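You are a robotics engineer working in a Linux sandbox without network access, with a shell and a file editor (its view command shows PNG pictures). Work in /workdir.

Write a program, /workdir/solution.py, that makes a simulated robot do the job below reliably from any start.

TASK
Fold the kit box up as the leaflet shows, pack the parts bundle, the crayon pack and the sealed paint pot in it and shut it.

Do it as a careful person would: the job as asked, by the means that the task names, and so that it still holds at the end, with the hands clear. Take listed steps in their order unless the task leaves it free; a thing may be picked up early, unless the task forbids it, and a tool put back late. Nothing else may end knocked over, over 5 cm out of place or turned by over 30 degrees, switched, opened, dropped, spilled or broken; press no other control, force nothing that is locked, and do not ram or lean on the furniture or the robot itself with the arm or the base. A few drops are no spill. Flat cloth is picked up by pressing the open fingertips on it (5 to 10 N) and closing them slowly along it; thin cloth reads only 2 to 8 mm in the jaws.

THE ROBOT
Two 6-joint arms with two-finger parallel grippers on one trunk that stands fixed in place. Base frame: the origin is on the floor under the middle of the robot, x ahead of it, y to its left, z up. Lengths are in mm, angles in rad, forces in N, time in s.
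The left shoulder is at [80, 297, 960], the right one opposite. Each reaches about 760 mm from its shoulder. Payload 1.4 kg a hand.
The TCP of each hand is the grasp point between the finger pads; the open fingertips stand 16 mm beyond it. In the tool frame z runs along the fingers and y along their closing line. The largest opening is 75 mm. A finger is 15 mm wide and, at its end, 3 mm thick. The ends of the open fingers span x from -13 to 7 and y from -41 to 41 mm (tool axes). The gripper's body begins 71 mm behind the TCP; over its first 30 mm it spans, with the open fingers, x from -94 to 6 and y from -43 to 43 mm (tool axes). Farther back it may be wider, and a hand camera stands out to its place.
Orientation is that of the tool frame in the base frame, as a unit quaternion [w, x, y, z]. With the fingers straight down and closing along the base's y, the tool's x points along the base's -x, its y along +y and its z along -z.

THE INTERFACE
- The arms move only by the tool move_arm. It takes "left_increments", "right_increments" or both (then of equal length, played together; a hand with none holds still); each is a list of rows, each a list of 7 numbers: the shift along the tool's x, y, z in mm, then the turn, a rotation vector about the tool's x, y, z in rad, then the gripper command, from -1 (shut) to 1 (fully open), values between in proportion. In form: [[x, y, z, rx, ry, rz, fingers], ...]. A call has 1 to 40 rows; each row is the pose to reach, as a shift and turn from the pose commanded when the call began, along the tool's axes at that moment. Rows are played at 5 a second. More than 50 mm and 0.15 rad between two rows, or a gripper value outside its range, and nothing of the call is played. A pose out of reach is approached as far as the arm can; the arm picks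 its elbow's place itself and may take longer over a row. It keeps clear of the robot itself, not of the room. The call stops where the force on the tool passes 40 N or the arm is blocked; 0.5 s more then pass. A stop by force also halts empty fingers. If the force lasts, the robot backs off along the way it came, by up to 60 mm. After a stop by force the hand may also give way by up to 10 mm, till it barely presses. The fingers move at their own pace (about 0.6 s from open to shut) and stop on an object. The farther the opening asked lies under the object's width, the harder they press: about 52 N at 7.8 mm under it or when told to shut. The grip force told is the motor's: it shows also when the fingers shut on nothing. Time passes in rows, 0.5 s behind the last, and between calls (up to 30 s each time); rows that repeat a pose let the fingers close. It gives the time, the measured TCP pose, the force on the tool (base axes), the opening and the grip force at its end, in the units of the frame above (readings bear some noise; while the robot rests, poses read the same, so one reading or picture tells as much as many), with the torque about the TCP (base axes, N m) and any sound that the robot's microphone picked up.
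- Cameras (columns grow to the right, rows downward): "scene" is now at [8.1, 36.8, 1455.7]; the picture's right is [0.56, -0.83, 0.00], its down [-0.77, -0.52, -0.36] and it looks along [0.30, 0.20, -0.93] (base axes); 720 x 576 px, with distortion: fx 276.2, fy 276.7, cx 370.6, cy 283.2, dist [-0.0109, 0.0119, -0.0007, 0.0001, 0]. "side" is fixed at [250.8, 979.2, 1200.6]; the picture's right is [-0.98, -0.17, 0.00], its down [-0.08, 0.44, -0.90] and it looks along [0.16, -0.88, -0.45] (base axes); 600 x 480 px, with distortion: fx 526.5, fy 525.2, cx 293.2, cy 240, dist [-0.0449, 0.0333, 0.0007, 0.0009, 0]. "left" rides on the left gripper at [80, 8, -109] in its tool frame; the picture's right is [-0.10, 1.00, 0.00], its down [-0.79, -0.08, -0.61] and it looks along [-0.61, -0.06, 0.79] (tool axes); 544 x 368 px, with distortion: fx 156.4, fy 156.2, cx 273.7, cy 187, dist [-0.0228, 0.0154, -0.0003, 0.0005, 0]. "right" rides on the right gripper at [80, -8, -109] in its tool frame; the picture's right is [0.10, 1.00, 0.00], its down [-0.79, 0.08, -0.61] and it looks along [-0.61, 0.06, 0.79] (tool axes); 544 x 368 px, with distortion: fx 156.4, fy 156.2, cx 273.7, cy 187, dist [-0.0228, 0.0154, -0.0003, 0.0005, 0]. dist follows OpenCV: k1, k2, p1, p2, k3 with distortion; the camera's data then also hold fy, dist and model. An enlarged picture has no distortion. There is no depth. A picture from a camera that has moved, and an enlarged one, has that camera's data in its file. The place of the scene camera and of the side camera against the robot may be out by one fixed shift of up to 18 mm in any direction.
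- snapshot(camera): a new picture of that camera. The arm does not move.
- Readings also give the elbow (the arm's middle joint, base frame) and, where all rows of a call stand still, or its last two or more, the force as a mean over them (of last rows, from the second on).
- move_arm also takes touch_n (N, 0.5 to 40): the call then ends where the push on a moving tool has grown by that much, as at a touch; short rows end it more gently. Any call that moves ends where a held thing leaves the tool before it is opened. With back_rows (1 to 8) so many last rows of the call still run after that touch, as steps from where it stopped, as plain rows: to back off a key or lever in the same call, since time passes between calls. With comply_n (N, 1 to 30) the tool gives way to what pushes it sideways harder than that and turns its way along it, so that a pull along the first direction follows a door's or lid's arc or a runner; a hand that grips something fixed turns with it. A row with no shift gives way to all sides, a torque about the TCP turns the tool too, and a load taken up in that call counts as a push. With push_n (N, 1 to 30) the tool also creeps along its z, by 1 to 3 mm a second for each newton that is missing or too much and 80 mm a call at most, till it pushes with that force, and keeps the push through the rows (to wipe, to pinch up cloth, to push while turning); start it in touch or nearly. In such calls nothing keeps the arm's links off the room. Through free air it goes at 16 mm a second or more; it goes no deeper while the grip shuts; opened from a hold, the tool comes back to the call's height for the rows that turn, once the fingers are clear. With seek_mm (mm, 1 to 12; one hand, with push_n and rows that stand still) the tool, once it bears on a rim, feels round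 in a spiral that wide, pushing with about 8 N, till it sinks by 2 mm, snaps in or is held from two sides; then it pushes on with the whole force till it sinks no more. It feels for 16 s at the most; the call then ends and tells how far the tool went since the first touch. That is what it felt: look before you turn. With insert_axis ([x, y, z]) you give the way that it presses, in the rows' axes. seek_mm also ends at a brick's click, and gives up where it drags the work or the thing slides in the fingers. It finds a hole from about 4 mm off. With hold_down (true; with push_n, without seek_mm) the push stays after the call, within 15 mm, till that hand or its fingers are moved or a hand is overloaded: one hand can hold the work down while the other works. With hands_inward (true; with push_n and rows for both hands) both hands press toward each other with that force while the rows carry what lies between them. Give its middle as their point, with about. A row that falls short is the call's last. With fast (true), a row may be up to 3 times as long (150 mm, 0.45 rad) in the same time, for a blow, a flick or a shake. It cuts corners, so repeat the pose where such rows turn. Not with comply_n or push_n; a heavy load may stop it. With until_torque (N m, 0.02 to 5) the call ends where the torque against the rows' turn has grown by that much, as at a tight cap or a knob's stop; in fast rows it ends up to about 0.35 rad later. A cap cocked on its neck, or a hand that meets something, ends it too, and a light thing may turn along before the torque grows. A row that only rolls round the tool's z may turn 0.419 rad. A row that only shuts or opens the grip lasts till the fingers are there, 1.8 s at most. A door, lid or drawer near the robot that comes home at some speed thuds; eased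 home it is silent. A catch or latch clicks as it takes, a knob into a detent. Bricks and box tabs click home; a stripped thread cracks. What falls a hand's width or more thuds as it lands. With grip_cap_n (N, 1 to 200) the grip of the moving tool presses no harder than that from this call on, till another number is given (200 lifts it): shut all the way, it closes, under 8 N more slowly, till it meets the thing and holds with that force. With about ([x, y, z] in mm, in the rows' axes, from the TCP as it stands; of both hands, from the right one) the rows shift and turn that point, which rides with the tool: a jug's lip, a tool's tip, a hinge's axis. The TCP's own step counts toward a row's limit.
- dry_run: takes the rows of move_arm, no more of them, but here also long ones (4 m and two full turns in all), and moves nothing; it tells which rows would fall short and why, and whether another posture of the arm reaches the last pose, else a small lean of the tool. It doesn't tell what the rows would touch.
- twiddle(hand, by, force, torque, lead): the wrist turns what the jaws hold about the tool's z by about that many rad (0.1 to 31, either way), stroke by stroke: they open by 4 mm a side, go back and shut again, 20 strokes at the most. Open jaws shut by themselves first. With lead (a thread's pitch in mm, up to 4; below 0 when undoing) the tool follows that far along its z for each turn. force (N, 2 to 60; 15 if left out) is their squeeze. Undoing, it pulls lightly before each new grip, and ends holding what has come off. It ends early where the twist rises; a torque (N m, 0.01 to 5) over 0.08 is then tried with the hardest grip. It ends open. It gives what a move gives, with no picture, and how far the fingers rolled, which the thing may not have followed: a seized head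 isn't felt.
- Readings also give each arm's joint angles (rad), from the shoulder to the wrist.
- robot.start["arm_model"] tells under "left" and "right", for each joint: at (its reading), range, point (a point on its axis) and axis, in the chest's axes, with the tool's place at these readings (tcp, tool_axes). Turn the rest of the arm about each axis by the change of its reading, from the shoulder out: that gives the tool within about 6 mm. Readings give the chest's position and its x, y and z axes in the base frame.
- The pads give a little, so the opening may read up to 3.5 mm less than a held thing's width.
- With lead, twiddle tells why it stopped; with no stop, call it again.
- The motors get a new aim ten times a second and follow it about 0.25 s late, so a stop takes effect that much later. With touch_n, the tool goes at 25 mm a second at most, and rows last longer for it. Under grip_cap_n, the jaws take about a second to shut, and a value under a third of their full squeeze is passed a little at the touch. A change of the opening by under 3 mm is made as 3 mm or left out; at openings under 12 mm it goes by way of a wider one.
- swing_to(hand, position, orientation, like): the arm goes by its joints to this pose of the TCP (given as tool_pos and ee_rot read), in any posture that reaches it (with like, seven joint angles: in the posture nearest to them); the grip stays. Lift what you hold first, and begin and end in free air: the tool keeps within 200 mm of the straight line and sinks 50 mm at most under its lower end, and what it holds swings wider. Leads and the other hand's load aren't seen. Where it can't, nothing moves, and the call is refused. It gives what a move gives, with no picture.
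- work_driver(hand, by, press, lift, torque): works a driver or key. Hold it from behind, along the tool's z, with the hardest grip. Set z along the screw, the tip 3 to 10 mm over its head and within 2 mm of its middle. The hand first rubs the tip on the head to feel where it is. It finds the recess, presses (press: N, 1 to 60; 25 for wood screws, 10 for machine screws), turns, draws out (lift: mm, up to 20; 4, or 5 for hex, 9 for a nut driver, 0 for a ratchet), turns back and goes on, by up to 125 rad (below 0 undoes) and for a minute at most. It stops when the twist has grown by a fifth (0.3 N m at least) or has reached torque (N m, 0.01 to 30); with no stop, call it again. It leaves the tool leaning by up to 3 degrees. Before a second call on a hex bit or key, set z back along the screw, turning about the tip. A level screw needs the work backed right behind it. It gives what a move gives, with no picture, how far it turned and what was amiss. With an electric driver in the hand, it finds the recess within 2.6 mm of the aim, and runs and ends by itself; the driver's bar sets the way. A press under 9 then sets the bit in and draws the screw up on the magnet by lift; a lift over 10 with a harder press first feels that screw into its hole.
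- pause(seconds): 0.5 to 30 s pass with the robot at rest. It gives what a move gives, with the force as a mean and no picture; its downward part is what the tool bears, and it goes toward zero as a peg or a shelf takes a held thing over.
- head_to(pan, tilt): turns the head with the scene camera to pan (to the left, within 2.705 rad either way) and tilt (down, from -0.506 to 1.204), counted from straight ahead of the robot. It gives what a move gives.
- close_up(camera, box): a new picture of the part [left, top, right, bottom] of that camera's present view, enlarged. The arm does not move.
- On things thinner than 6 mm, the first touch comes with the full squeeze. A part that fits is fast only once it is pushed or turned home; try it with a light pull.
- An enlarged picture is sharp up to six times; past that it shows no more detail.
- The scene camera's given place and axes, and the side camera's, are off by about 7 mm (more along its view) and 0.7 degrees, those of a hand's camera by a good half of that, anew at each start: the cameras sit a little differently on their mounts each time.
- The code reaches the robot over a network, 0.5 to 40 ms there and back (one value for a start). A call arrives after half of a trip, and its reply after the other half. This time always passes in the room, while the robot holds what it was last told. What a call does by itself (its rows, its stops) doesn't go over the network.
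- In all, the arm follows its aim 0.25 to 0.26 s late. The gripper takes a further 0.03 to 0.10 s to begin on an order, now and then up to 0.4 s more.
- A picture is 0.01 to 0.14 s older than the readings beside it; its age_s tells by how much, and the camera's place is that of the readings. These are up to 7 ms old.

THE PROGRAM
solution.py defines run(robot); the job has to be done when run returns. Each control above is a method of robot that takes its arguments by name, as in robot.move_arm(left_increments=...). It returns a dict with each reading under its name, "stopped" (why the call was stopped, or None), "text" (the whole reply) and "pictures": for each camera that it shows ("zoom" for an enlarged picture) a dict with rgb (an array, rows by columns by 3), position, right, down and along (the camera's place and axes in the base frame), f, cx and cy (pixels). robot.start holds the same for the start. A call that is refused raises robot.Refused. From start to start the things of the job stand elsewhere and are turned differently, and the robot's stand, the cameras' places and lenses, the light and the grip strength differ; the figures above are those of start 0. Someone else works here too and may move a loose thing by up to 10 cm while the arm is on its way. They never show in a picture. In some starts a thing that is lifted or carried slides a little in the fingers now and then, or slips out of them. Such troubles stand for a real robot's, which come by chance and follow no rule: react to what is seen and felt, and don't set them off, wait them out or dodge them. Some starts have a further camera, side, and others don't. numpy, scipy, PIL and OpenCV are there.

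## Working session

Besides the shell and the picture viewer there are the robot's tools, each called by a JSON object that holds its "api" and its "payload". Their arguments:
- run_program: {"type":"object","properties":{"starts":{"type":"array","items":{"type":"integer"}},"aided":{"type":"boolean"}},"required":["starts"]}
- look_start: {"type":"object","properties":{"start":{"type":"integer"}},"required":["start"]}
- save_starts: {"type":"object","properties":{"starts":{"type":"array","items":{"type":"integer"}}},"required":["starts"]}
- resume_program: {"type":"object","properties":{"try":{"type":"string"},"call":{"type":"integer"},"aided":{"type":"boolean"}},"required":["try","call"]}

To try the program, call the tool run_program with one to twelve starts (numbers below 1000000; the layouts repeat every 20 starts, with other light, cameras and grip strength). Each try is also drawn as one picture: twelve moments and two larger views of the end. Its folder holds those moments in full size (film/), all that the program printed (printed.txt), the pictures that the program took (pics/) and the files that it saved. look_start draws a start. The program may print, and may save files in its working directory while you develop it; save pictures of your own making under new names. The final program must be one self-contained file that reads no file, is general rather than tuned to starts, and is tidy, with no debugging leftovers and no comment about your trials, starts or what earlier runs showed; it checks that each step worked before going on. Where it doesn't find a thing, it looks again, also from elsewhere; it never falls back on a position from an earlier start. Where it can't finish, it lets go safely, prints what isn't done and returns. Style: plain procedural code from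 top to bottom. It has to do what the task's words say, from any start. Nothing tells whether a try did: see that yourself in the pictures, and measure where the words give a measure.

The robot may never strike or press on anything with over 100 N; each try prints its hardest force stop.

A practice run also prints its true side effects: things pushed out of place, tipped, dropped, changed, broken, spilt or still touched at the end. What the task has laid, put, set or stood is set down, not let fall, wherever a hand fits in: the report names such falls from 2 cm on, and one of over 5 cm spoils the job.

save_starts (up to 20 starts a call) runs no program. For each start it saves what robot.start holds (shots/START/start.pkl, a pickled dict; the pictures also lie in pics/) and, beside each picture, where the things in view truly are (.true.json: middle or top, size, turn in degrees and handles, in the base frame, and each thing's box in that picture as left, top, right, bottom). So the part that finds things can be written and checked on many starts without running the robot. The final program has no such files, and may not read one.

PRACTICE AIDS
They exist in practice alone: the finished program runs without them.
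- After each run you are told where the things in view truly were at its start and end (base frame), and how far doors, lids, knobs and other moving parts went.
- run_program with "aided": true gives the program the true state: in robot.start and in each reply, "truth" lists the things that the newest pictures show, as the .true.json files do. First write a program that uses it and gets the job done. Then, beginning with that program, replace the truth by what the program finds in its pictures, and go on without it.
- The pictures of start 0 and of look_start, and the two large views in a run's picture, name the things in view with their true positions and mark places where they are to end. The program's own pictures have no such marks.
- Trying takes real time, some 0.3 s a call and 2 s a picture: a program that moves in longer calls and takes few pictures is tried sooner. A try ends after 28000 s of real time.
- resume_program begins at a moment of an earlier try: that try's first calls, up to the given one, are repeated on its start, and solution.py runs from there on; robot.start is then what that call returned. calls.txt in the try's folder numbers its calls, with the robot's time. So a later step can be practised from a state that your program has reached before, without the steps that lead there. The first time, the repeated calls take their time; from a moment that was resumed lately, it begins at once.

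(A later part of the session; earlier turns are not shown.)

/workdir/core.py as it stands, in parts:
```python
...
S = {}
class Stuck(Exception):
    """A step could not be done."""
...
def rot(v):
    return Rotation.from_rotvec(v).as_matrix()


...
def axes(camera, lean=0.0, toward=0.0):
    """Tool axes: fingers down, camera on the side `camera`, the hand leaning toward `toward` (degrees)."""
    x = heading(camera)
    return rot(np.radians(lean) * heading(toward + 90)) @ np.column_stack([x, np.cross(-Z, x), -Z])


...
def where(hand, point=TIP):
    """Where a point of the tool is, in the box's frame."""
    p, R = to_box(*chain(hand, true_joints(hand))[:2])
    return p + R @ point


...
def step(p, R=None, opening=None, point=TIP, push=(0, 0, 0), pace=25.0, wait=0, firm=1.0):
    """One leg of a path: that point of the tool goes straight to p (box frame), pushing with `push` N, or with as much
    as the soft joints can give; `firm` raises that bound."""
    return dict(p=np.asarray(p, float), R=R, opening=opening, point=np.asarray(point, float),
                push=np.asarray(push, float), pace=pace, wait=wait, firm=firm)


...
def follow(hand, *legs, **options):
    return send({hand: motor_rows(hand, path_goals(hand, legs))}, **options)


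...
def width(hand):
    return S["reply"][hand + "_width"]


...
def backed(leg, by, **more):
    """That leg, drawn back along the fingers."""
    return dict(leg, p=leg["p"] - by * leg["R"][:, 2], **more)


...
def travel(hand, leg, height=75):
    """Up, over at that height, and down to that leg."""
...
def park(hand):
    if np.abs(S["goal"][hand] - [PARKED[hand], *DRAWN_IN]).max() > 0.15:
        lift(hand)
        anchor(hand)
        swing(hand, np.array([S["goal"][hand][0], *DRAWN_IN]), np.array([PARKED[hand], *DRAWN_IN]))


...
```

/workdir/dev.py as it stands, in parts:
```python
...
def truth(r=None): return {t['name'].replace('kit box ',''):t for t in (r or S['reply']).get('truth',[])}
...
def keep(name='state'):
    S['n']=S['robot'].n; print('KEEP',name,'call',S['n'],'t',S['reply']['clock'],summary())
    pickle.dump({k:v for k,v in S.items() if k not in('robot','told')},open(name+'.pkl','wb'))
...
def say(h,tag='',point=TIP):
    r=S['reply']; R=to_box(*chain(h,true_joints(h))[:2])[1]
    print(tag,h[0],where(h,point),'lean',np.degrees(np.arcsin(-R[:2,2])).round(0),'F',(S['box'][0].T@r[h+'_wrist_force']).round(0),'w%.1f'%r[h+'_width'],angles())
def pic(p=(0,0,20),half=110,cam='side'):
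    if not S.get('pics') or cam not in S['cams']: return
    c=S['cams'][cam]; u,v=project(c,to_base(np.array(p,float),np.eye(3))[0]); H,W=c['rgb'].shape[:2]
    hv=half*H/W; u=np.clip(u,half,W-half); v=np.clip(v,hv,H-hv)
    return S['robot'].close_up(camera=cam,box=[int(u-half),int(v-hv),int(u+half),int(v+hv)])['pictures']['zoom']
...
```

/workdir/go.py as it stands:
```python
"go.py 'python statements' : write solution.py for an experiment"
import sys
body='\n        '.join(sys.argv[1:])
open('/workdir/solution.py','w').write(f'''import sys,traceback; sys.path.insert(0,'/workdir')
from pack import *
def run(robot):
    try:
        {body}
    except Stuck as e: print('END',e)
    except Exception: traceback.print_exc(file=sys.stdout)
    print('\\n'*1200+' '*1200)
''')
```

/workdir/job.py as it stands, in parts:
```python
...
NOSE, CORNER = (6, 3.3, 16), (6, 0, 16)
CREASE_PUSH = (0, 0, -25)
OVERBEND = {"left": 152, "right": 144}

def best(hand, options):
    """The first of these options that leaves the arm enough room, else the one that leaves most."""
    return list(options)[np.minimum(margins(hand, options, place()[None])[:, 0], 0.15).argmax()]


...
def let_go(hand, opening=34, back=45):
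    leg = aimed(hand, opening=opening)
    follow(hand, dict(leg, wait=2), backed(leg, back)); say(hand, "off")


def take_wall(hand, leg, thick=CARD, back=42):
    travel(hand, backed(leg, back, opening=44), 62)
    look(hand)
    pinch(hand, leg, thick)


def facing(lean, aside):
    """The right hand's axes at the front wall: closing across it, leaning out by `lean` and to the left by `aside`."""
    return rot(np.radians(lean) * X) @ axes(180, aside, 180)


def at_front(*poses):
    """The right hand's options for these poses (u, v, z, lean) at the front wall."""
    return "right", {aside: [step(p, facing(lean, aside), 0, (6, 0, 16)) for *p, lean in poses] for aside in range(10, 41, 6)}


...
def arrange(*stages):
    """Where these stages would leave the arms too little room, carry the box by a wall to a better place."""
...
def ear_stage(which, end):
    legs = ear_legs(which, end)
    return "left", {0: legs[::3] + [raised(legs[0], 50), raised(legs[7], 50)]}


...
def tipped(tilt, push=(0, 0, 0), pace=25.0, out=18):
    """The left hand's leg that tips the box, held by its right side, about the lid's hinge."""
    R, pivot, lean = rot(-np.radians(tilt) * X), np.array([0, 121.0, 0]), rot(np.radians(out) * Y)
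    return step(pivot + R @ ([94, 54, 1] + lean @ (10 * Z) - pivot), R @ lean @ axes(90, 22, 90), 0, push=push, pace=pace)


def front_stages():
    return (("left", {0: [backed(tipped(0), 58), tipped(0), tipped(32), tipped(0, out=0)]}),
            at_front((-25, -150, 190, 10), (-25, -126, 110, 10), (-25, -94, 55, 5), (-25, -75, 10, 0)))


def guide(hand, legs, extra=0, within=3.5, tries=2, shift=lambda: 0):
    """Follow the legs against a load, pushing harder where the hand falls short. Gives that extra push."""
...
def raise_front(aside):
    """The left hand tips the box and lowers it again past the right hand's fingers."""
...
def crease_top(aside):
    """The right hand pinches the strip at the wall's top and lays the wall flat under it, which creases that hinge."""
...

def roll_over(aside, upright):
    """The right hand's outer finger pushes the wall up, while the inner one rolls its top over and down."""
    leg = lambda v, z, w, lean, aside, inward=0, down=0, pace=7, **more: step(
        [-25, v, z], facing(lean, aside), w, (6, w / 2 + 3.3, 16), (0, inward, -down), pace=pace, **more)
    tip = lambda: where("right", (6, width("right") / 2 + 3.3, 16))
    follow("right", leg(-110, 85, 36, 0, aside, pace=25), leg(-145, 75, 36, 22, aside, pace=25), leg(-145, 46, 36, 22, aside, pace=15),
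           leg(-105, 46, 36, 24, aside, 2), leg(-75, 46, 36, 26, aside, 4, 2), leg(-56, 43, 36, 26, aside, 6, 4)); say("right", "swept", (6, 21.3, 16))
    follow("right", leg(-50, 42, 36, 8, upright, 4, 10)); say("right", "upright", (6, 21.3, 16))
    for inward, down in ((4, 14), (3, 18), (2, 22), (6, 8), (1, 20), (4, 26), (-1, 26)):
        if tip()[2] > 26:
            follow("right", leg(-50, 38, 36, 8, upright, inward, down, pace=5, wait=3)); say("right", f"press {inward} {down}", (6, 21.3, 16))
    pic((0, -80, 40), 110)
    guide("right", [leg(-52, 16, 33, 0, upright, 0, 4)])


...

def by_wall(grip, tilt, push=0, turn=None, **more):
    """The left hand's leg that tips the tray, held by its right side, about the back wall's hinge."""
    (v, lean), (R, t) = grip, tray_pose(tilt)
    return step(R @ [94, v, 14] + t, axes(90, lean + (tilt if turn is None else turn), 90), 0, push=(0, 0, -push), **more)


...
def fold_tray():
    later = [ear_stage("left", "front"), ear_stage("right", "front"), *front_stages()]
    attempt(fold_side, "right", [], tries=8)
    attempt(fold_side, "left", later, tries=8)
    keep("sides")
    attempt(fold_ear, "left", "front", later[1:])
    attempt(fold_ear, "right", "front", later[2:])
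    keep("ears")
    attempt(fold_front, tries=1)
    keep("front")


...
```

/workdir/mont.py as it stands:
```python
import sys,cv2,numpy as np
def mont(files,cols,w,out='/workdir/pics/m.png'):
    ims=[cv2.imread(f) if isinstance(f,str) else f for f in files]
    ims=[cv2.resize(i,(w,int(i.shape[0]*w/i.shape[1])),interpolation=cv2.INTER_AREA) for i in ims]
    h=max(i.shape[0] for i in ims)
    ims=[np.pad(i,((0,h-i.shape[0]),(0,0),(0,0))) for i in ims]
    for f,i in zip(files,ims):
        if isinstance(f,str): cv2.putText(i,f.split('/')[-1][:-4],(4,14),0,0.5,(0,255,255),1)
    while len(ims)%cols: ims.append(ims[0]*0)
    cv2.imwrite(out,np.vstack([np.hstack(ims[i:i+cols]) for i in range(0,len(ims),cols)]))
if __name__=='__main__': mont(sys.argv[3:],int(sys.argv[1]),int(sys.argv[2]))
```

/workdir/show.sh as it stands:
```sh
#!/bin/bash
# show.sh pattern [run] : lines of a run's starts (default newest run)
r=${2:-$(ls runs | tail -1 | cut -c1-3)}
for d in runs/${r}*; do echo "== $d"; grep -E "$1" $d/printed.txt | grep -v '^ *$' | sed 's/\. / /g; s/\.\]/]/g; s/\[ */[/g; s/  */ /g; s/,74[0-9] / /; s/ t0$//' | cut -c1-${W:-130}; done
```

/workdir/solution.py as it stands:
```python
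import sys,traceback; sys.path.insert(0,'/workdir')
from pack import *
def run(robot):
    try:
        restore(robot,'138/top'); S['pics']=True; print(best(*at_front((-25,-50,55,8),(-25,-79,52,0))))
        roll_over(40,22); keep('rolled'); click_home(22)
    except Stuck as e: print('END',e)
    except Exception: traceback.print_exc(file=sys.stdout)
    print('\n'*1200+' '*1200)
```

```bash
cd /workdir; python3 - <<'E'
s=open('job.py').read()
a=s.index('def roll_over'); b=s.index('def by_wall')
s=s[:a]+'''def upright(lean=0, push=0):
    """The left hand's leg that holds the left side, leaning in by that much."""
    R = rot(np.radians(lean) * Y)
    return step([-94, 54, 1] + R @ (10 * Z), R @ axes(90, 22, 90), 0, push=(0, -push / 3, -push))


def roll_stages():
    return ("left", {0: [upright(), backed(upright(), 58)]}), at_front((15, -160, 70, 22), (15, -70, 42, 26), u=15)


def roll_over():
    """The right hand's outer finger pushes the wall up, while the inner one rolls its top over and down. The left hand
    holds the left side upright, for where a side leans out, its ear stands in the way."""
    aside = best(*roll_stages()[1])
    leg = lambda v, z, w, lean, inward=0, down=0, pace=7: step([15, v, z], facing(lean, aside), w, (6, w / 2 + 3.3, 16),
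                                                               (0, inward, -down), pace=pace)
    travel("right", leg(-145, 75, 36, 22), 90)
    take_wall("left", upright(-8), back=58)
    follow("left", upright(0, 6), upright(1, 12)); say("left", "upright")
    follow("right", leg(-145, 46, 36, 22, pace=15), leg(-105, 46, 36, 24, 2), leg(-75, 46, 36, 26, 4, 2)); say("right", "swept", (6, 21.3, 16))
    guide("right", [leg(-58, 43, 34, 26, 7, 3), leg(-53, 41, 33, 26, 8, 4)], tries=1)
    pic((0, -80, 40), 110)
    guide("right", [leg(-53, 30, 31, 20, 5, 10), leg(-54, 20, 29, 12, 2, 9)])
    guide("right", [leg(-57, 14, 26, 0, 0, 4)])


def click_home():
    """Squeeze the double wall and stroke it down, then press on its top, till the tabs click into their slots."""
    aside = best(*roll_stages()[1])
    leg = lambda z, w, force=0, v=0, **more: step([15, v - 79, z], facing(0, aside), w, CORNER, (0, 0, -force), **more)
    g=lambda t: (say("right",t+" g%.0f"%S['reply']['right_grip_force'],CORNER), print('    ',[truth()[k]['now'] for k in ('front wall','wall top','inner wall','left side','right side') if k in truth()]))  #dev
    follow("right", *[leg(12, w, 3, pace=4, wait=1) for w in (22, 18, 14, 10)], leg(12, 0, 3, wait=3), grip_cap_n=200); g("squeezed")
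    if not 6 < width("right") < 11:
        raise Stuck("the front wall did not roll over")
    let_go("left", 40, 58); g("left off")
    follow("right", leg(12, 9, 2, wait=4)); g("eased")
    follow("right", leg(12, 12.5, 2, wait=4)); g("eased")
    follow("right", leg(12, 24, 0, wait=4)); g("open")


def fold_front():
    arrange(*front_stages(), *roll_stages())
    aside = best(*front_stages()[1])
    take_wall("left", tipped(0), back=58)
    raise_front(aside)
    keep("raised")
    crease_top(aside)
    let_go("left", 40, 58)
    S["angle"].update({"front wall": 24, "wall top": 67, "right side": 87})
    keep("top")
    roll_over()
    keep("rolled")
    click_home()
    let_go("right", 34, 15)
    park("right")
    S["angle"].update({"front wall": 90, "wall top": 82, "inner wall": 98, "left front ear": 90, "right front ear": 90,
                       "left side": 88, "right side": 88})


'''+s[b:]
s=s.replace("at_front((15, -160, 70, 22), (15, -70, 42, 26), u=15)","at_front((15, -166, 75, 22), (15, -166, 40, 22), (15, -70, 42, 26))")
s=s.replace('OVERBEND = {"left": 152, "right": 144}','OVERBEND = {"left": 150, "right": 153}')
s=s.replace("later = [ear_stage(\"left\", \"front\"), ear_stage(\"right\", \"front\"), *front_stages()]","later = [ear_stage(\"left\", \"front\"), ear_stage(\"right\", \"front\"), *front_stages(), *roll_stages()]")
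open('job.py','w').write(s)
E
cat mock.py | head -60; cat mockall.sh
python3 go.py "restore(robot,'138/top'); S['pics']=True; print(best(*roll_stages()[1]), [margins(*s,place()[None]).round(2).T for s in roll_stages()])" "let_go('left',40,58); S['angle'].update({'front wall': 24, 'wall top': 67, 'right side': 83}); roll_over(); keep('rolled'); click_home()"
```

```text
"offline stand-in: perfect tracking; runs the whole folding on each layout to test reach and the planner"
import core, see, dev, job, pack as packmod, json
from pack import *
TP=np.load('truepose.npy'); GEO=pickle.load(open('geo.pkl','rb'))
CR=job.crease; PUT=packmod.put_in; import os; V=os.environ.get("V")
def fake_reply():
    r=dict(S.get('reply') or {},text='',stopped=None,clock=S.get('rows',0)/5)
    for h in HANDS:
        r[h+'_joint angles']=np.insert(S['goal'][h]-S['offset'][h],2,0); r[h+'_width']=max(S['opening'][h],2.3 if h=='left' else 8.4); r[h+'_wrist_force']=np.zeros(3)
    S['reply']=r
def fsend(aims,**o):
    S['rows']=S.get('rows',0)+max(len(bridged(h,r)) for h,r in aims.items())+2.5
    for h,rows in aims.items():
        if rows: S['aim'][h],S['opening'][h]=rows[-1]
    fake_reply()
def flook(hand,*free,guesses=()): return S['angle'].get(free[0],0) if free else None
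def install():
    for m in (core,see,dev,job,packmod):
        m.send=fsend; m.look=flook
        for n in ('anchor','settle','say','pic','keep'): setattr(m,n,lambda *a,**k:None)
def setup(k):
    install(); job.crease=lambda *a:(CR(*a),True)[1]; S.clear(); x,y,a=TP[k][:3]
    if abs(a)<3.2: a=np.degrees(a)
    q={h:np.array([PARKED[h],*DRAWN_IN]) for h in HANDS}; z=lambda:{h:np.zeros(6) for h in HANDS}
    S.update(robot=type('R',(),dict(Refused=KeyError,n=0))(),aim=dict(q),goal=dict(q),load=z(),lead=z(),offset=z(),eye={},angle={},clicks=1,firmness=1,holds=False,once=True,
             opening={h:75. for h in HANDS},box=(rot(Z*np.radians(a)),np.array([x,y,740.]))); fake_reply()
    raw=pickle.load(open(f'shots/{k}/start.pkl','rb'))['pictures']['scene']; S['head error']=(np.eye(3),np.zeros(3))
    R,t,_,n=find_box(in_scene_frame(raw),{}); RB,tB=S['box']; R=RB@rot(Z*rotvec(R)[2]); t=tB+RB@(t*[1,1,0]); R=RB@R.T
    S['head error']=(R,tB-R@t); return raw
def things(k):
    d={}
    for c in ('scene','side','left','right'):
        try: d.update({t['name']:t for t in json.load(open(f'shots/{k}/pics/000_{c}.true.json'))['things']})
        except FileNotFoundError: pass
    return d
def fake_maps(k,raw):
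    "the start pictures have the arms in them: count the hidden cells as table"
    old=see.colours
    def col(*a,**kw):
        m=old(*a,**kw); hidden=~np.any(list(m.values()),0); m['table']=m['table']|cv2.morphologyEx(np.uint8(hidden),cv2.MORPH_OPEN,np.ones((5,5))).astype(bool)
        m['white'][:int(cells(np.array([330,0]))[0]),int(cells(np.array([0,330]))[1]):]=False
        b=np.zeros(hidden.shape,np.uint8); cv2.fillPoly(b,[cells(GEO[k]['board'])[:,::-1].round().astype(np.int32)],1); m['board']=m['board']|(b>0); return m
    see.colours=col; map_table(raw); see.colours=old
if __name__=='__main__':
    for k in map(int,sys.argv[1:]):
        fake_maps(k,setup(k)); print('==',k,place().round())
        log=[]; job.print=lambda *a:log.append(a)
        oc=job.carry
        def c(h,t): print('  ',*log[-1][1:],'for',[f.name for f in __import__('traceback').extract_stack() if f.name.startswith(('fold','raise','crease','shut','pack'))][-1]); oc(h,t)
        job.carry=c
        job.print=lambda *a:(log.append(a),a[0]=="  place" and V and print(*a))
        th=things(k); G={n:np.array([*th[n.replace('paint','sealed paint')]['centre'][:2],th[n.replace('paint','sealed paint')]['yaw']],float) for n in GOODS}
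        def inbox(n): return np.array([*to_box(np.array([*G[n][:2],740]),np.eye(3))[0][:2],G[n][2]-place()[2]])
        def setg(n,x): G[n]=np.array([*to_base(np.array([*x[:2],0]),np.eye(3))[0][:2],x[2]+place()[2]])
        packmod.find_goods=lambda:([park(h) for h in HANDS],{n:inbox(n) for n in G})[1]; packmod.aim_at=lambda h,n,x:x; packmod.print=lambda *a:log.append(a)
        def fput(n,x,packed):
            packmod.width=lambda h:GOODS[n][0][1]-2; i=len(log); PUT(n,x,packed); plan=log[i][-1]
            if plan: setg(n,[*log[i][-2],0]); print('    ',n[:5],plan[0][0],plan[2],end='')
            else:
                d=where('right')-on_top(n,x)['p']; setg(n,x+d*[1,1,0]); print('     drag',n[:5],int(np.hypot(*d[:2])),end='')
#!/bin/bash
cd /workdir
OMP_NUM_THREADS=1 python3 mock.py 0 1 2 3 4 5 6 7 8 9 > /tmp/ma.txt 2>&1 &
OMP_NUM_THREADS=1 python3 mock.py 10 11 12 13 14 15 16 17 18 19 > /tmp/mb.txt 2>&1 &
wait; cat /tmp/ma.txt /tmp/mb.txt | sed 's/\. / /g; s/\.\]/]/g; s/\[ */[/g; s/  */ /g' | cut -c1-170
```

{"api": "resume_program", "payload": {"try": "138_start24", "call": 185, "aided": true}}

```text
start 24: the program ran to its end; ended at 367 s after 21 calls; force stops 0; side effects: kit box inner is still touched; kit box left side is still touched; picture: runs/140_start24/film.png
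truly, at the start (base frame, mm): kit box middle [431.0, 137.0, 741.0], turned 54.0 degrees; parts bundle middle [594.0, -34.0, 755.0], turned 146.0 degrees; kit box inside top [430.0, 138.0, 743.0], turned 54.0 degrees; crayon pack middle [639.0, 33.0, 755.0], turned 146.0 degrees; sealed paint pot middle [684.0, 99.0, 759.0], turned 146.0 degrees; kit box left front ear middle [446.0, -13.0, 741.0], turned to 0.0 degrees (shut 90.0, open 0.0); kit box left side middle [365.0, 46.0, 741.0], turned to 0.0 degrees (shut 90.0, open 0.0); kit box back wall middle [350.0, 196.0, 741.0], turned to -0.0 degrees (shut 90.0, open 0.0); kit box lid middle [274.0, 253.0, 741.0], turned to 0.0 degrees (shut 90.0, open 0.0); kit box right back ear middle [418.0, 286.0, 741.0], turned to 0.0 degrees (shut 90.0, open 0.0); kit box right lid wing middle [333.0, 337.0, 741.0], turned to 0.0 degrees (shut 90.0, open 0.0); kit box left lid wing middle [211.0, 171.0, 741.0], turned to 0.0 degrees (shut 90.0, open 0.0); kit box left back ear middle [285.0, 105.0, 741.0], turned to 0.0 degrees (shut 90.0, open 0.0); kit box lid flap middle [201.0, 306.0, 741.0], turned to 0.0 degrees (shut 90.0, open 0.0); kit box right side middle [498.0, 228.0, 741.0], turned to 0.0 degrees (shut 90.0, open 0.0); kit box front wall middle [512.0, 78.0, 741.0], turned to -0.0 degrees (shut 90.0, open 0.0)
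truly, at the end (base frame, mm): kit box middle [408.0, 168.0, 741.0], turned 53.0 degrees; parts bundle middle [596.0, -34.0, 755.0], turned 145.0 degrees; kit box inside top [407.0, 169.0, 743.0], turned 53.0 degrees; crayon pack middle [641.0, 32.0, 755.0], turned 146.0 degrees; sealed paint pot middle [686.0, 98.0, 759.0], turned 146.0 degrees; kit box inner wall middle [474.0, 119.0, 778.0], turned to 5.1 degrees (shut 90.0, open 0.0); kit box left back ear middle [270.0, 149.0, 760.0], turned to -9.5 degrees (shut 90.0, open 0.0); kit box wall top middle [490.0, 107.0, 771.0], turned to 106.3 degrees (shut 90.0, open 0.0); kit box front wall middle [483.0, 112.0, 756.0], turned to 48.7 degrees (shut 90.0, open 0.0); kit box left side middle [352.0, 93.0, 760.0], turned to 89.9 degrees (shut 90.0, open 0.0); kit box right front ear middle [512.0, 182.0, 762.0], turned to 98.2 degrees (shut 90.0, open 0.0); kit box left front ear middle [429.0, 63.0, 760.0], turned to 86.3 degrees (shut 90.0, open 0.0); kit box back wall middle [328.0, 228.0, 741.0], turned to 0.1 degrees (shut 90.0, open 0.0); kit box right side middle [466.0, 245.0, 760.0], turned to 83.7 degrees (shut 90.0, open 0.0); kit box left lid wing middle [188.0, 204.0, 742.0], turned to 0.2 degrees (shut 90.0, open 0.0); kit box lid middle [252.0, 285.0, 742.0], turned to -0.0 degrees (shut 90.0, open 0.0)
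truly, parts that move: kit box left front ear turns from 90 (shut) to 0 (open) degrees: 0 at the start, 0 to 99.7 on the way, 86.3 at the end; kit box left side turns from 90 (shut) to 0 (open) degrees: 0 at the start, 0 to 89.9 on the way, 89.9 at the end; kit box back wall turns from 90 (shut) to 0 (open) degrees: -0 at the start, -0 to 0.2 on the way, 0.1 at the end; kit box lid turns from 90 (shut) to 0 (open) degrees: 0 at the start, -0.1 to 0 on the way, -0 at the end; kit box right back ear turns from 90 (shut) to 0 (open) degrees: 0 at the start, -2.8 to 0 on the way, -2.8 at the end; kit box right lid wing turns from 90 (shut) to 0 (open) degrees: 0 at the start, 0 to 0.8 on the way, 0.8 at the end; kit box left lid wing turns from 90 (shut) to 0 (open) degrees: 0 at the start, 0 to 0.2 on the way, 0.2 at the end; kit box left back ear turns from 90 (shut) to 0 (open) degrees: 0 at the start, -9.5 to 0 on the way, -9.5 at the end
 row 4 (row 4: the arm would meet the other arm; short by 4.0 mm and 0.017 rad)']
END out of reach
```

```bash
cd /workdir; W=170 ./show.sh '.'
```

```text
== runs/140_start24
40 [array([[0.2]]), array([[-1.2, -0.9, -0.7, -0.4, -0.1, 0.1]])]
off l [92.9 82.6 63.9] lean [-1 22] F [1 -2 -2] w40.2 RS=83 RFE=87
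 look194 l [56] [8 5] -0.7 err [-6 10] 
pinch l [-95.6 52.8 11 ] lean [-7 22] F [-1 2 2] w2.1 box 408,167 53
upright l [-94.8 51.7 11.2] lean [1 22] F [-2 0 7] w2.1 LS=90 FW=18 box 408,166 53
swept r [16.9 -71 48.6] lean [-40 -20] F [11 -8 0] w35.7 FW=26 WT=106 IW=4 box 408,167 53
guide [-0 -11 -11] [0 -1 -2] r [17.7 -46.5 53.8] lean [-40 -21] F [4 -6 4] w32.9 RS=85 LFE=98 RFE=113 FW=58 box 408,168 53
guide [-0 -9 -11] [0 -1 -4] r [17.5 -44.2 52 ] lean [-41 -21] F [1 -7 6] w32.9 
guide [-0 -8 -14] [0 -0 -3] r [16.8 -45.2 44.5] lean [-40 -16] F [-1 -4 12] w29.7 LFE=100
guide [-0 -7 -13] [0 -1 -6] r [16.2 -45.8 42.8] lean [-40 -16] F [2 -4 15] w29.7 
guide [-0 -5 -18] [0 -0 -9] r [16.2 -48.7 37.9] lean [-40 -10] F [3 -0 16] w29.7 LFE=97
guide [-0 -6 -17] [0 -0 -9] r [16.1 -48.5 37.3] lean [-41 -10] F [2 -1 15] w29.7 LFE=95
 ! None ['an: row 4 (row 4: the arm would meet the other arm; short by 4.0 mm and 0.017 rad)']
END out of reach
```

```bash
cd /workdir; python3 - <<'E'
s=open('job.py').read()
a=s.index('def roll_stages'); b=s.index('def click_home')
s=s[:a]+'''def roll_stages():
    return (("left", {0: [upright(), backed(upright(), 58)]}), at_front((15, -140, 70, 12), (15, -140, 6, 12), (15, -70, 42, 26)),
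            at_front((15, -79, 52, 0), (15, -79, 3, 0)))


def roll_over():
    """The right hand pushes the wall up and keeps it there with its outer finger, while the inner one rolls the top over
    and down. The left hand holds the left side upright, for where a side leans out, its ear stands in the way."""
    aside = best(*roll_stages()[1])
    leg = lambda v, z, w, lean, inward=0, down=0, pace=7, **more: step(
        [15, v, z], facing(lean, aside), w, (6, w / 2 + 3.3, 16), (0, inward, -down), pace=pace, **more)
    travel("right", leg(-140, 70, 0, 12), 90)
    take_wall("left", upright(-8), back=58)
    follow("left", upright(0, 6), upright(1, 12)); say("left", "upright")
    follow("right", leg(-140, 7, 0, 12, pace=15), leg(-120, 7, 0, 12), leg(-108, 20, 0, 12, 3, -2), leg(-95, 28, 0, 12, 5, -1),
           leg(-85, 30, 0, 12, 6, wait=8)); say("right", "wall up", NOSE)
    follow("right", leg(-85, 30, 36, 26, 5), leg(-84, 46, 36, 26, 3), leg(-72, 47, 36, 26, 4)); say("right", "swept", (6, 21.3, 16))
    guide("right", [leg(-58, 43, 34, 26, 6, 3), leg(-54, 40, 33, 26, 6, 4)], tries=1)
    pic((0, -80, 40), 110)
    guide("right", [leg(-53, 30, 31, 22, 4, 8), leg(-54, 18, 29, 14, 1, 7)])
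    if where("right", (6, 17.8, 16))[2] > 27:
        raise Stuck("the wall's top does not fold over the ears")
    let_go("left", 40, 58)
    park("left")


'''+s[b:]
s=s.replace('''    aside = best(*roll_stages()[1])
    leg = lambda z, w, force=0''','''    aside = best(*roll_stages()[2])
    leg = lambda z, w, force=0''')
s=s.replace('''    follow("right", *[leg(12, w, 3, pace=4, wait=1) for w in (22, 18, 14, 10)], leg(12, 0, 3, wait=3), grip_cap_n=200); g("squeezed")''','''    follow("right", leg(12, 28, 4, 6, pace=7)); g("astride")
    follow("right", *[leg(12, w, 3, pace=4, wait=1) for w in (22, 18, 14, 10)], leg(12, 0, 3, wait=3), grip_cap_n=200); g("squeezed")''')
s=s.replace('''    let_go("left", 40, 58); g("left off")
''','')
open('job.py','w').write(s)
E
python3 go.py "restore(robot,'138/top'); S['pics']=True; print([margins(*s,place()[None]).round(2).T for s in roll_stages()])" "let_go('left',40,58); S['angle'].update({'front wall': 24, 'wall top': 67, 'right side': 83}); roll_over(); keep('rolled'); click_home()"
```

```text
(no output)
```

{"api": "resume_program", "payload": {"try": "138_start24", "call": 185, "aided": true}}

```text
start 24: the program ran to its end; ended at 385 s after 26 calls; force stops 0; side effects: kit box is still touched; picture: runs/141_start24/film.png
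truly, at the start (base frame, mm): kit box middle [431.0, 137.0, 741.0], turned 54.0 degrees; parts bundle middle [594.0, -34.0, 755.0], turned 146.0 degrees; kit box inside top [430.0, 138.0, 743.0], turned 54.0 degrees; crayon pack middle [639.0, 33.0, 755.0], turned 146.0 degrees; sealed paint pot middle [684.0, 99.0, 759.0], turned 146.0 degrees; kit box left front ear middle [446.0, -13.0, 741.0], turned to 0.0 degrees (shut 90.0, open 0.0); kit box left side middle [365.0, 46.0, 741.0], turned to 0.0 degrees (shut 90.0, open 0.0); kit box back wall middle [350.0, 196.0, 741.0], turned to -0.0 degrees (shut 90.0, open 0.0); kit box lid middle [274.0, 253.0, 741.0], turned to 0.0 degrees (shut 90.0, open 0.0); kit box right back ear middle [418.0, 286.0, 741.0], turned to 0.0 degrees (shut 90.0, open 0.0); kit box right lid wing middle [333.0, 337.0, 741.0], turned to 0.0 degrees (shut 90.0, open 0.0); kit box left lid wing middle [211.0, 171.0, 741.0], turned to 0.0 degrees (shut 90.0, open 0.0); kit box left back ear middle [285.0, 105.0, 741.0], turned to 0.0 degrees (shut 90.0, open 0.0); kit box lid flap middle [201.0, 306.0, 741.0], turned to 0.0 degrees (shut 90.0, open 0.0); kit box right side middle [498.0, 228.0, 741.0], turned to 0.0 degrees (shut 90.0, open 0.0); kit box front wall middle [512.0, 78.0, 741.0], turned to -0.0 degrees (shut 90.0, open 0.0)
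truly, at the end (base frame, mm): kit box middle [409.0, 169.0, 741.0], turned 54.0 degrees; parts bundle middle [596.0, -34.0, 755.0], turned 145.0 degrees; kit box inside top [408.0, 170.0, 743.0], turned 54.0 degrees; crayon pack middle [641.0, 32.0, 755.0], turned 146.0 degrees; sealed paint pot middle [686.0, 98.0, 759.0], turned 146.0 degrees; kit box front wall middle [489.0, 110.0, 747.0], turned to 18.6 degrees (shut 90.0, open 0.0); kit box wall top middle [504.0, 100.0, 757.0], turned to 63.8 degrees (shut 90.0, open 0.0); kit box inner wall middle [506.0, 98.0, 778.0], turned to 0.6 degrees (shut 90.0, open 0.0); kit box left front ear middle [432.0, 61.0, 762.0], turned to 79.8 degrees (shut 90.0, open 0.0); kit box right front ear middle [517.0, 181.0, 763.0], turned to 87.2 degrees (shut 90.0, open 0.0); kit box left side middle [353.0, 92.0, 760.0], turned to 84.9 degrees (shut 90.0, open 0.0); kit box right side middle [466.0, 246.0, 760.0], turned to 82.8 degrees (shut 90.0, open 0.0); kit box back wall middle [328.0, 228.0, 742.0], turned to 0.0 degrees (shut 90.0, open 0.0); kit box left back ear middle [271.0, 147.0, 759.0], turned to -9.5 degrees (shut 90.0, open 0.0); kit box right back ear middle [387.0, 306.0, 760.0], turned to -2.8 degrees (shut 90.0, open 0.0); goods board middle [642.0, 31.0, 743.0], turned 145.0 degrees
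truly, parts that move: kit box left front ear turns from 90 (shut) to 0 (open) degrees: 0 at the start, 0 to 82.8 on the way, 79.8 at the end; kit box left side turns from 90 (shut) to 0 (open) degrees: 0 at the start, 0 to 90.3 on the way, 84.9 at the end; kit box back wall turns from 90 (shut) to 0 (open) degrees: -0 at the start, -0 to 0.2 on the way, 0 at the end; kit box lid turns from 90 (shut) to 0 (open) degrees: 0 at the start, -0.1 to 0 on the way, -0 at the end; kit box right back ear turns from 90 (shut) to 0 (open) degrees: 0 at the start, -2.8 to 0 on the way, -2.8 at the end; kit box right lid wing turns from 90 (shut) to 0 (open) degrees: 0 at the start, 0 to 0.8 on the way, 0.8 at the end; kit box left lid wing turns from 90 (shut) to 0 (open) degrees: 0 at the start, 0 to 0.2 on the way, 0.2 at the end; kit box left back ear turns from 90 (shut) to 0 (open) degrees: 0 at the start, -9.5 to 0 on the way, -9.5 at the end
-0.] F [-3.  2.  2.] w0.0 
     [18.6, 63.8, 0.6, 84.9, 82.8]
END the front wall did not roll over
```

```bash
cd /workdir; W=170 ./show.sh '.'
```

```text
== runs/141_start24
[array([[0.2]]), array([[-1 , -0.7, -0.5, -0.2, 0.1, 0.3]]), array([[-0.7, -0.5, -0.2, 0.1, 0.4, 0.6]])]
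off l [91.6 85.6 61.9] lean [-1 22] F [2 -4 -2] w40.2 RS=83 RFE=87
 look194 l [60] [8 6] -0.7 err [-6 11] 
pinch l [-96.2 54.2 11 ] lean [-7 22] F [0 3 1] w2.1 box 407,165 53
upright l [-95.7 53.7 10.9] lean [1 22] F [-2 2 7] w2.1 LS=90 FW=16 box 408,165 53
wall up r [18.9 -40.8 41.6] lean [-40 -16] F [4 -1 -1] w0.0 LFE=83 FW=23 box 408,168 54
swept r [10.7 -43.9 52.4] lean [-38 -24] F [13 -5 -2] w36.0 FW=19 WT=65
guide [0 -45 7] [0 -6 4] r [-2.8 -13.4 35.6] lean [-35 -26] F [10 -4 -3] w32.9 box 408,168 53
guide [0 -8 6] [0 -7 6] r [10.4 -45.6 33.5] lean [-39 -20] F [-5 1 -2] w32.9 
guide [0 -16 17] [0 -3 5] r [-6.1 -37.2 12.5] lean [-35 -19] F [-9 0 3] w30.1 box 408,168 53
guide [0 -10 13] [0 -5 9] r [0 -42.9 17.2] lean [-36 -18] F [-9 2 1] w30.1 
guide [-0 27 -15] [0 -1 3] r [26.9 -81.5 32.8] lean [-44 -6] F [8 -2 -2] w30.1 
guide [0 5 3] [0 -1 4] r [7.4 -59.3 15 ] lean [-39 -9] F [1 0 1] w30.1 
off l [-91.6 78.3 63.5] lean [1 22] F [-1 -0 -4] w40.2 LS=85 LFE=80
KEEP rolled call 209 t 380.1 LS=85 RS=83 LFE=80 RFE=87 FW=19 WT=64 LBE=-10 box 408,168 53
astride g0 r [0.9 -73.6 -2.3] lean [-31 -0] F [-9 0 3] w26.9 box 409,169 54
 [18.6, 63.8, 0.6, 84.9, 82.8]
squeezed g39 r [1.3 -78.2 -1.9] lean [-31 -0] F [-3 2 2] w0.0 
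 [18.6, 63.8, 0.6, 84.9, 82.8]
END the front wall did not roll over
```

```bash
cd /workdir; ls runs/141*/film runs/141*/pics; tail -28 runs/141*/calls.txt | tr '\n' ';'; python3 mont.py 4 450 $(ls runs/141*/film/*side* 2>/dev/null | tail -8)
```

```text
runs/141_start24/film:
00_338s.png
01_338s.png
02_360s.png
03_360s.png
04_360s.png
05_360s.png
06_380s.png
07_380s.png
08_380s.png
09_380s.png
10_385s.png
11_385s.png

runs/141_start24/pics:
232_left.json
232_left.png
240_zoom.json
240_zoom.png
184 338.1 s move_arm;185 339.8 s move_arm;186 341.5 s move_arm;187 342.3 s move_arm;188 343.0 s swing_to;189 344.7 s move_arm;190 345.7 s move_arm;191 346.4 s swing_to;192 349.1 s move_arm;193 350.1 s move_arm;194 350.1 s snapshot;195 353.6 s move_arm;196 354.7 s move_arm;197 360.0 s move_arm;198 362.9 s move_arm;199 364.1 s move_arm;200 365.0 s move_arm;201 365.0 s close_up;202 366.2 s move_arm;203 367.2 s move_arm;204 368.5 s move_arm;205 369.4 s move_arm;206 371.1 s move_arm;207 371.9 s move_arm;208 372.6 s swing_to;209 380.1 s move_arm;210 382.3 s move_arm;211 385.4 s move_arm;Traceback (most recent call last):
  File "/workdir/mont.py", line 11, in <module>
    if __name__=='__main__': mont(sys.argv[3:],int(sys.argv[1]),int(sys.argv[2]))
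                             ~~~~^^^^^^^^^^^^^^^^^^^^^^^^^^^^^^^^^^^^^^^^^^^^^^^^
  File "/workdir/mont.py", line 5, in mont
    h=max(i.shape[0] for i in ims)
ValueError: max() iterable argument is empty
```

```bash
cd /workdir; python3 mont.py 3 450 runs/141*/film/00* runs/141*/film/02* runs/141*/pics/232_left.png
```

```text
(no output)
```

View /workdir/pics/m.png

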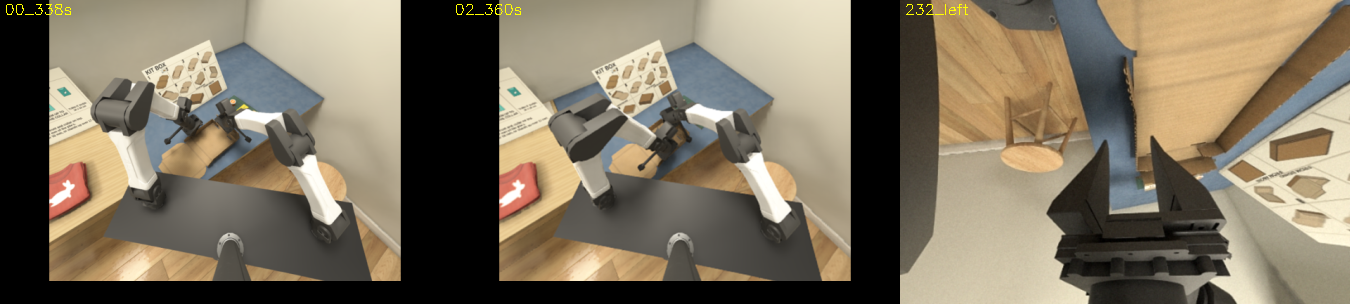

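```bash
cd /workdir; cat > x3.py <<'E'
from pack import *
def a():
    aside=40
    leg = lambda v, z, w, lean, inward=0, down=0, pace=7, **more: step([15, v, z], facing(lean, aside), w, (6, w / 2 + 3.3, 16), (0, inward, -down), pace=pace, **more)
    for l in (leg(-140, 70, 0, 12),leg(-140, 40, 0, 12, pace=15),leg(-140, 7, 0, 12, pace=15), leg(-120, 7, 0, 12), leg(-108, 20, 0, 12, 3, -2), leg(-95, 28, 0, 12, 5, -1)):
        follow('right',l); say('right',str(l['p']),NOSE); pic((0,-90,30),90)
E
python3 go.py "import x3; restore(robot,'141/rolled'); d=pickle.load(open(glob.glob('/workdir/runs/141*/look194.pkl')[0],'rb')); S['pics']=True; S['la']={}; S['reply']=robot.start; anchor('right'); anchor('left'); S['opening']={'left':0,'right':0}; say('right','now',NOSE); x3.a()"
```

```text
(no output)
```

{"api": "resume_program", "payload": {"try": "141_start24", "call": 196, "aided": true}}

```text
start 24: the program ran to its end; ended at 363 s after 14 calls; force stops 0; side effects: kit box front is still touched; kit box roll is still touched; kit box left side is still touched; picture: runs/142_start24/film.png
truly, at the start (base frame, mm): kit box middle [431.0, 137.0, 741.0], turned 54.0 degrees; parts bundle middle [594.0, -34.0, 755.0], turned 146.0 degrees; kit box inside top [430.0, 138.0, 743.0], turned 54.0 degrees; crayon pack middle [639.0, 33.0, 755.0], turned 146.0 degrees; sealed paint pot middle [684.0, 99.0, 759.0], turned 146.0 degrees; kit box left front ear middle [446.0, -13.0, 741.0], turned to 0.0 degrees (shut 90.0, open 0.0); kit box left side middle [365.0, 46.0, 741.0], turned to 0.0 degrees (shut 90.0, open 0.0); kit box back wall middle [350.0, 196.0, 741.0], turned to -0.0 degrees (shut 90.0, open 0.0); kit box lid middle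 [274.0, 253.0, 741.0], turned to 0.0 degrees (shut 90.0, open 0.0); kit box right back ear middle [418.0, 286.0, 741.0], turned to 0.0 degrees (shut 90.0, open 0.0); kit box right lid wing middle [333.0, 337.0, 741.0], turned to 0.0 degrees (shut 90.0, open 0.0); kit box left lid wing middle [211.0, 171.0, 741.0], turned to 0.0 degrees (shut 90.0, open 0.0); kit box left back ear middle [285.0, 105.0, 741.0], turned to 0.0 degrees (shut 90.0, open 0.0); kit box lid flap middle [201.0, 306.0, 741.0], turned to 0.0 degrees (shut 90.0, open 0.0); kit box right side middle [498.0, 228.0, 741.0], turned to 0.0 degrees (shut 90.0, open 0.0); kit box front wall middle [512.0, 78.0, 741.0], turned to -0.0 degrees (shut 90.0, open 0.0)
truly, at the end (base frame, mm): kit box middle [407.0, 169.0, 743.0], turned 54.0 degrees; parts bundle middle [596.0, -34.0, 755.0], turned 145.0 degrees; kit box inside top [406.0, 170.0, 744.0], turned 54.0 degrees; crayon pack middle [641.0, 32.0, 755.0], turned 146.0 degrees; sealed paint pot middle [686.0, 98.0, 759.0], turned 146.0 degrees; kit box wall top middle [473.0, 120.0, 781.0], turned to 67.8 degrees (shut 90.0, open 0.0); kit box inner wall middle [458.0, 132.0, 791.0], turned to 1.5 degrees (shut 90.0, open 0.0); kit box front wall middle [475.0, 120.0, 761.0], turned to 84.3 degrees (shut 90.0, open 0.0); kit box left back ear middle [270.0, 148.0, 760.0], turned to -9.5 degrees (shut 90.0, open 0.0); kit box left side middle [352.0, 93.0, 760.0], turned to 90.5 degrees (shut 90.0, open 0.0); kit box right front ear middle [513.0, 183.0, 765.0], turned to 90.4 degrees (shut 90.0, open 0.0); kit box left front ear middle [429.0, 65.0, 760.0], turned to 89.2 degrees (shut 90.0, open 0.0); kit box back wall middle [326.0, 228.0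, 743.0], turned to 0.2 degrees (shut 90.0, open 0.0); kit box right side middle [463.0, 247.0, 763.0], turned to 82.7 degrees (shut 90.0, open 0.0); kit box left lid wing middle [186.0, 201.0, 742.0], turned to 0.2 degrees (shut 90.0, open 0.0); kit box lid middle [249.0, 284.0, 743.0], turned to -0.1 degrees (shut 90.0, open 0.0)
truly, parts that move: kit box left front ear turns from 90 (shut) to 0 (open) degrees: 0 at the start, 0 to 89.2 on the way, 89.2 at the end; kit box left side turns from 90 (shut) to 0 (open) degrees: 0 at the start, 0 to 90.5 on the way, 90.5 at the end; kit box back wall turns from 90 (shut) to 0 (open) degrees: -0 at the start, -0 to 0.2 on the way, 0.2 at the end; kit box lid turns from 90 (shut) to 0 (open) degrees: 0 at the start, -0.1 to 0 on the way, -0.1 at the end; kit box right back ear turns from 90 (shut) to 0 (open) degrees: 0 at the start, -2.8 to 0 on the way, -2.8 at the end; kit box right lid wing turns from 90 (shut) to 0 (open) degrees: 0 at the start, 0 to 0.8 on the way, 0.8 at the end; kit box left lid wing turns from 90 (shut) to 0 (open) degrees: 0 at the start, 0 to 0.2 on the way, 0.2 at the end; kit box left back ear turns from 90 (shut) to 0 (open) degrees: 0 at the start, -9.5 to 0 on the way, -9.5 at the end
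-87.6  39. ] lean [-42. -10.] F [10. -6. -2.] w0.0 LFE=89 RFE=90 FW=84 WT=68 box 407,169,743 54 t1
```

```bash
cd /workdir; W=170 ./show.sh '.'; python3 mont.py 3 450 runs/142*/pics/*zoom.png
```

```text
== runs/142_start24
now r [11.5 -147 74.3] lean [-40 -10] F [3 -1 0] w0.0 LS=90 LFE=79 RFE=87 FW=16 WT=67 LBE=-10 box 408,166 53
[15 -140 70] r [16 -140.1 72.8] lean [-40 -9] F [-6 1 1] w0.0 
[15 -140 40] r [16.7 -138.8 42.6] lean [-40 -9] F [3 -2 2] w0.0 RS=83
[15 -140 7] r [15.5 -137.1 8.8] lean [-40 -9] F [-7 2 3] w0.0 
[15 -120 7] r [18.3 -126.7 10 ] lean [-41 -8] F [10 -4 -2] w0.0 FW=19 WT=80 IW=2
[15 -108 20] r [22.6 -106.9 32 ] lean [-42 -9] F [3 -3 -3] w0.0 LFE=87 FW=56 WT=69 box 408,168 54
[15 -95 28] r [22.6 -87.6 39 ] lean [-42 -10] F [10 -6 -2] w0.0 LFE=89 RFE=90 FW=84 WT=68 box 407,169 54 t1
```

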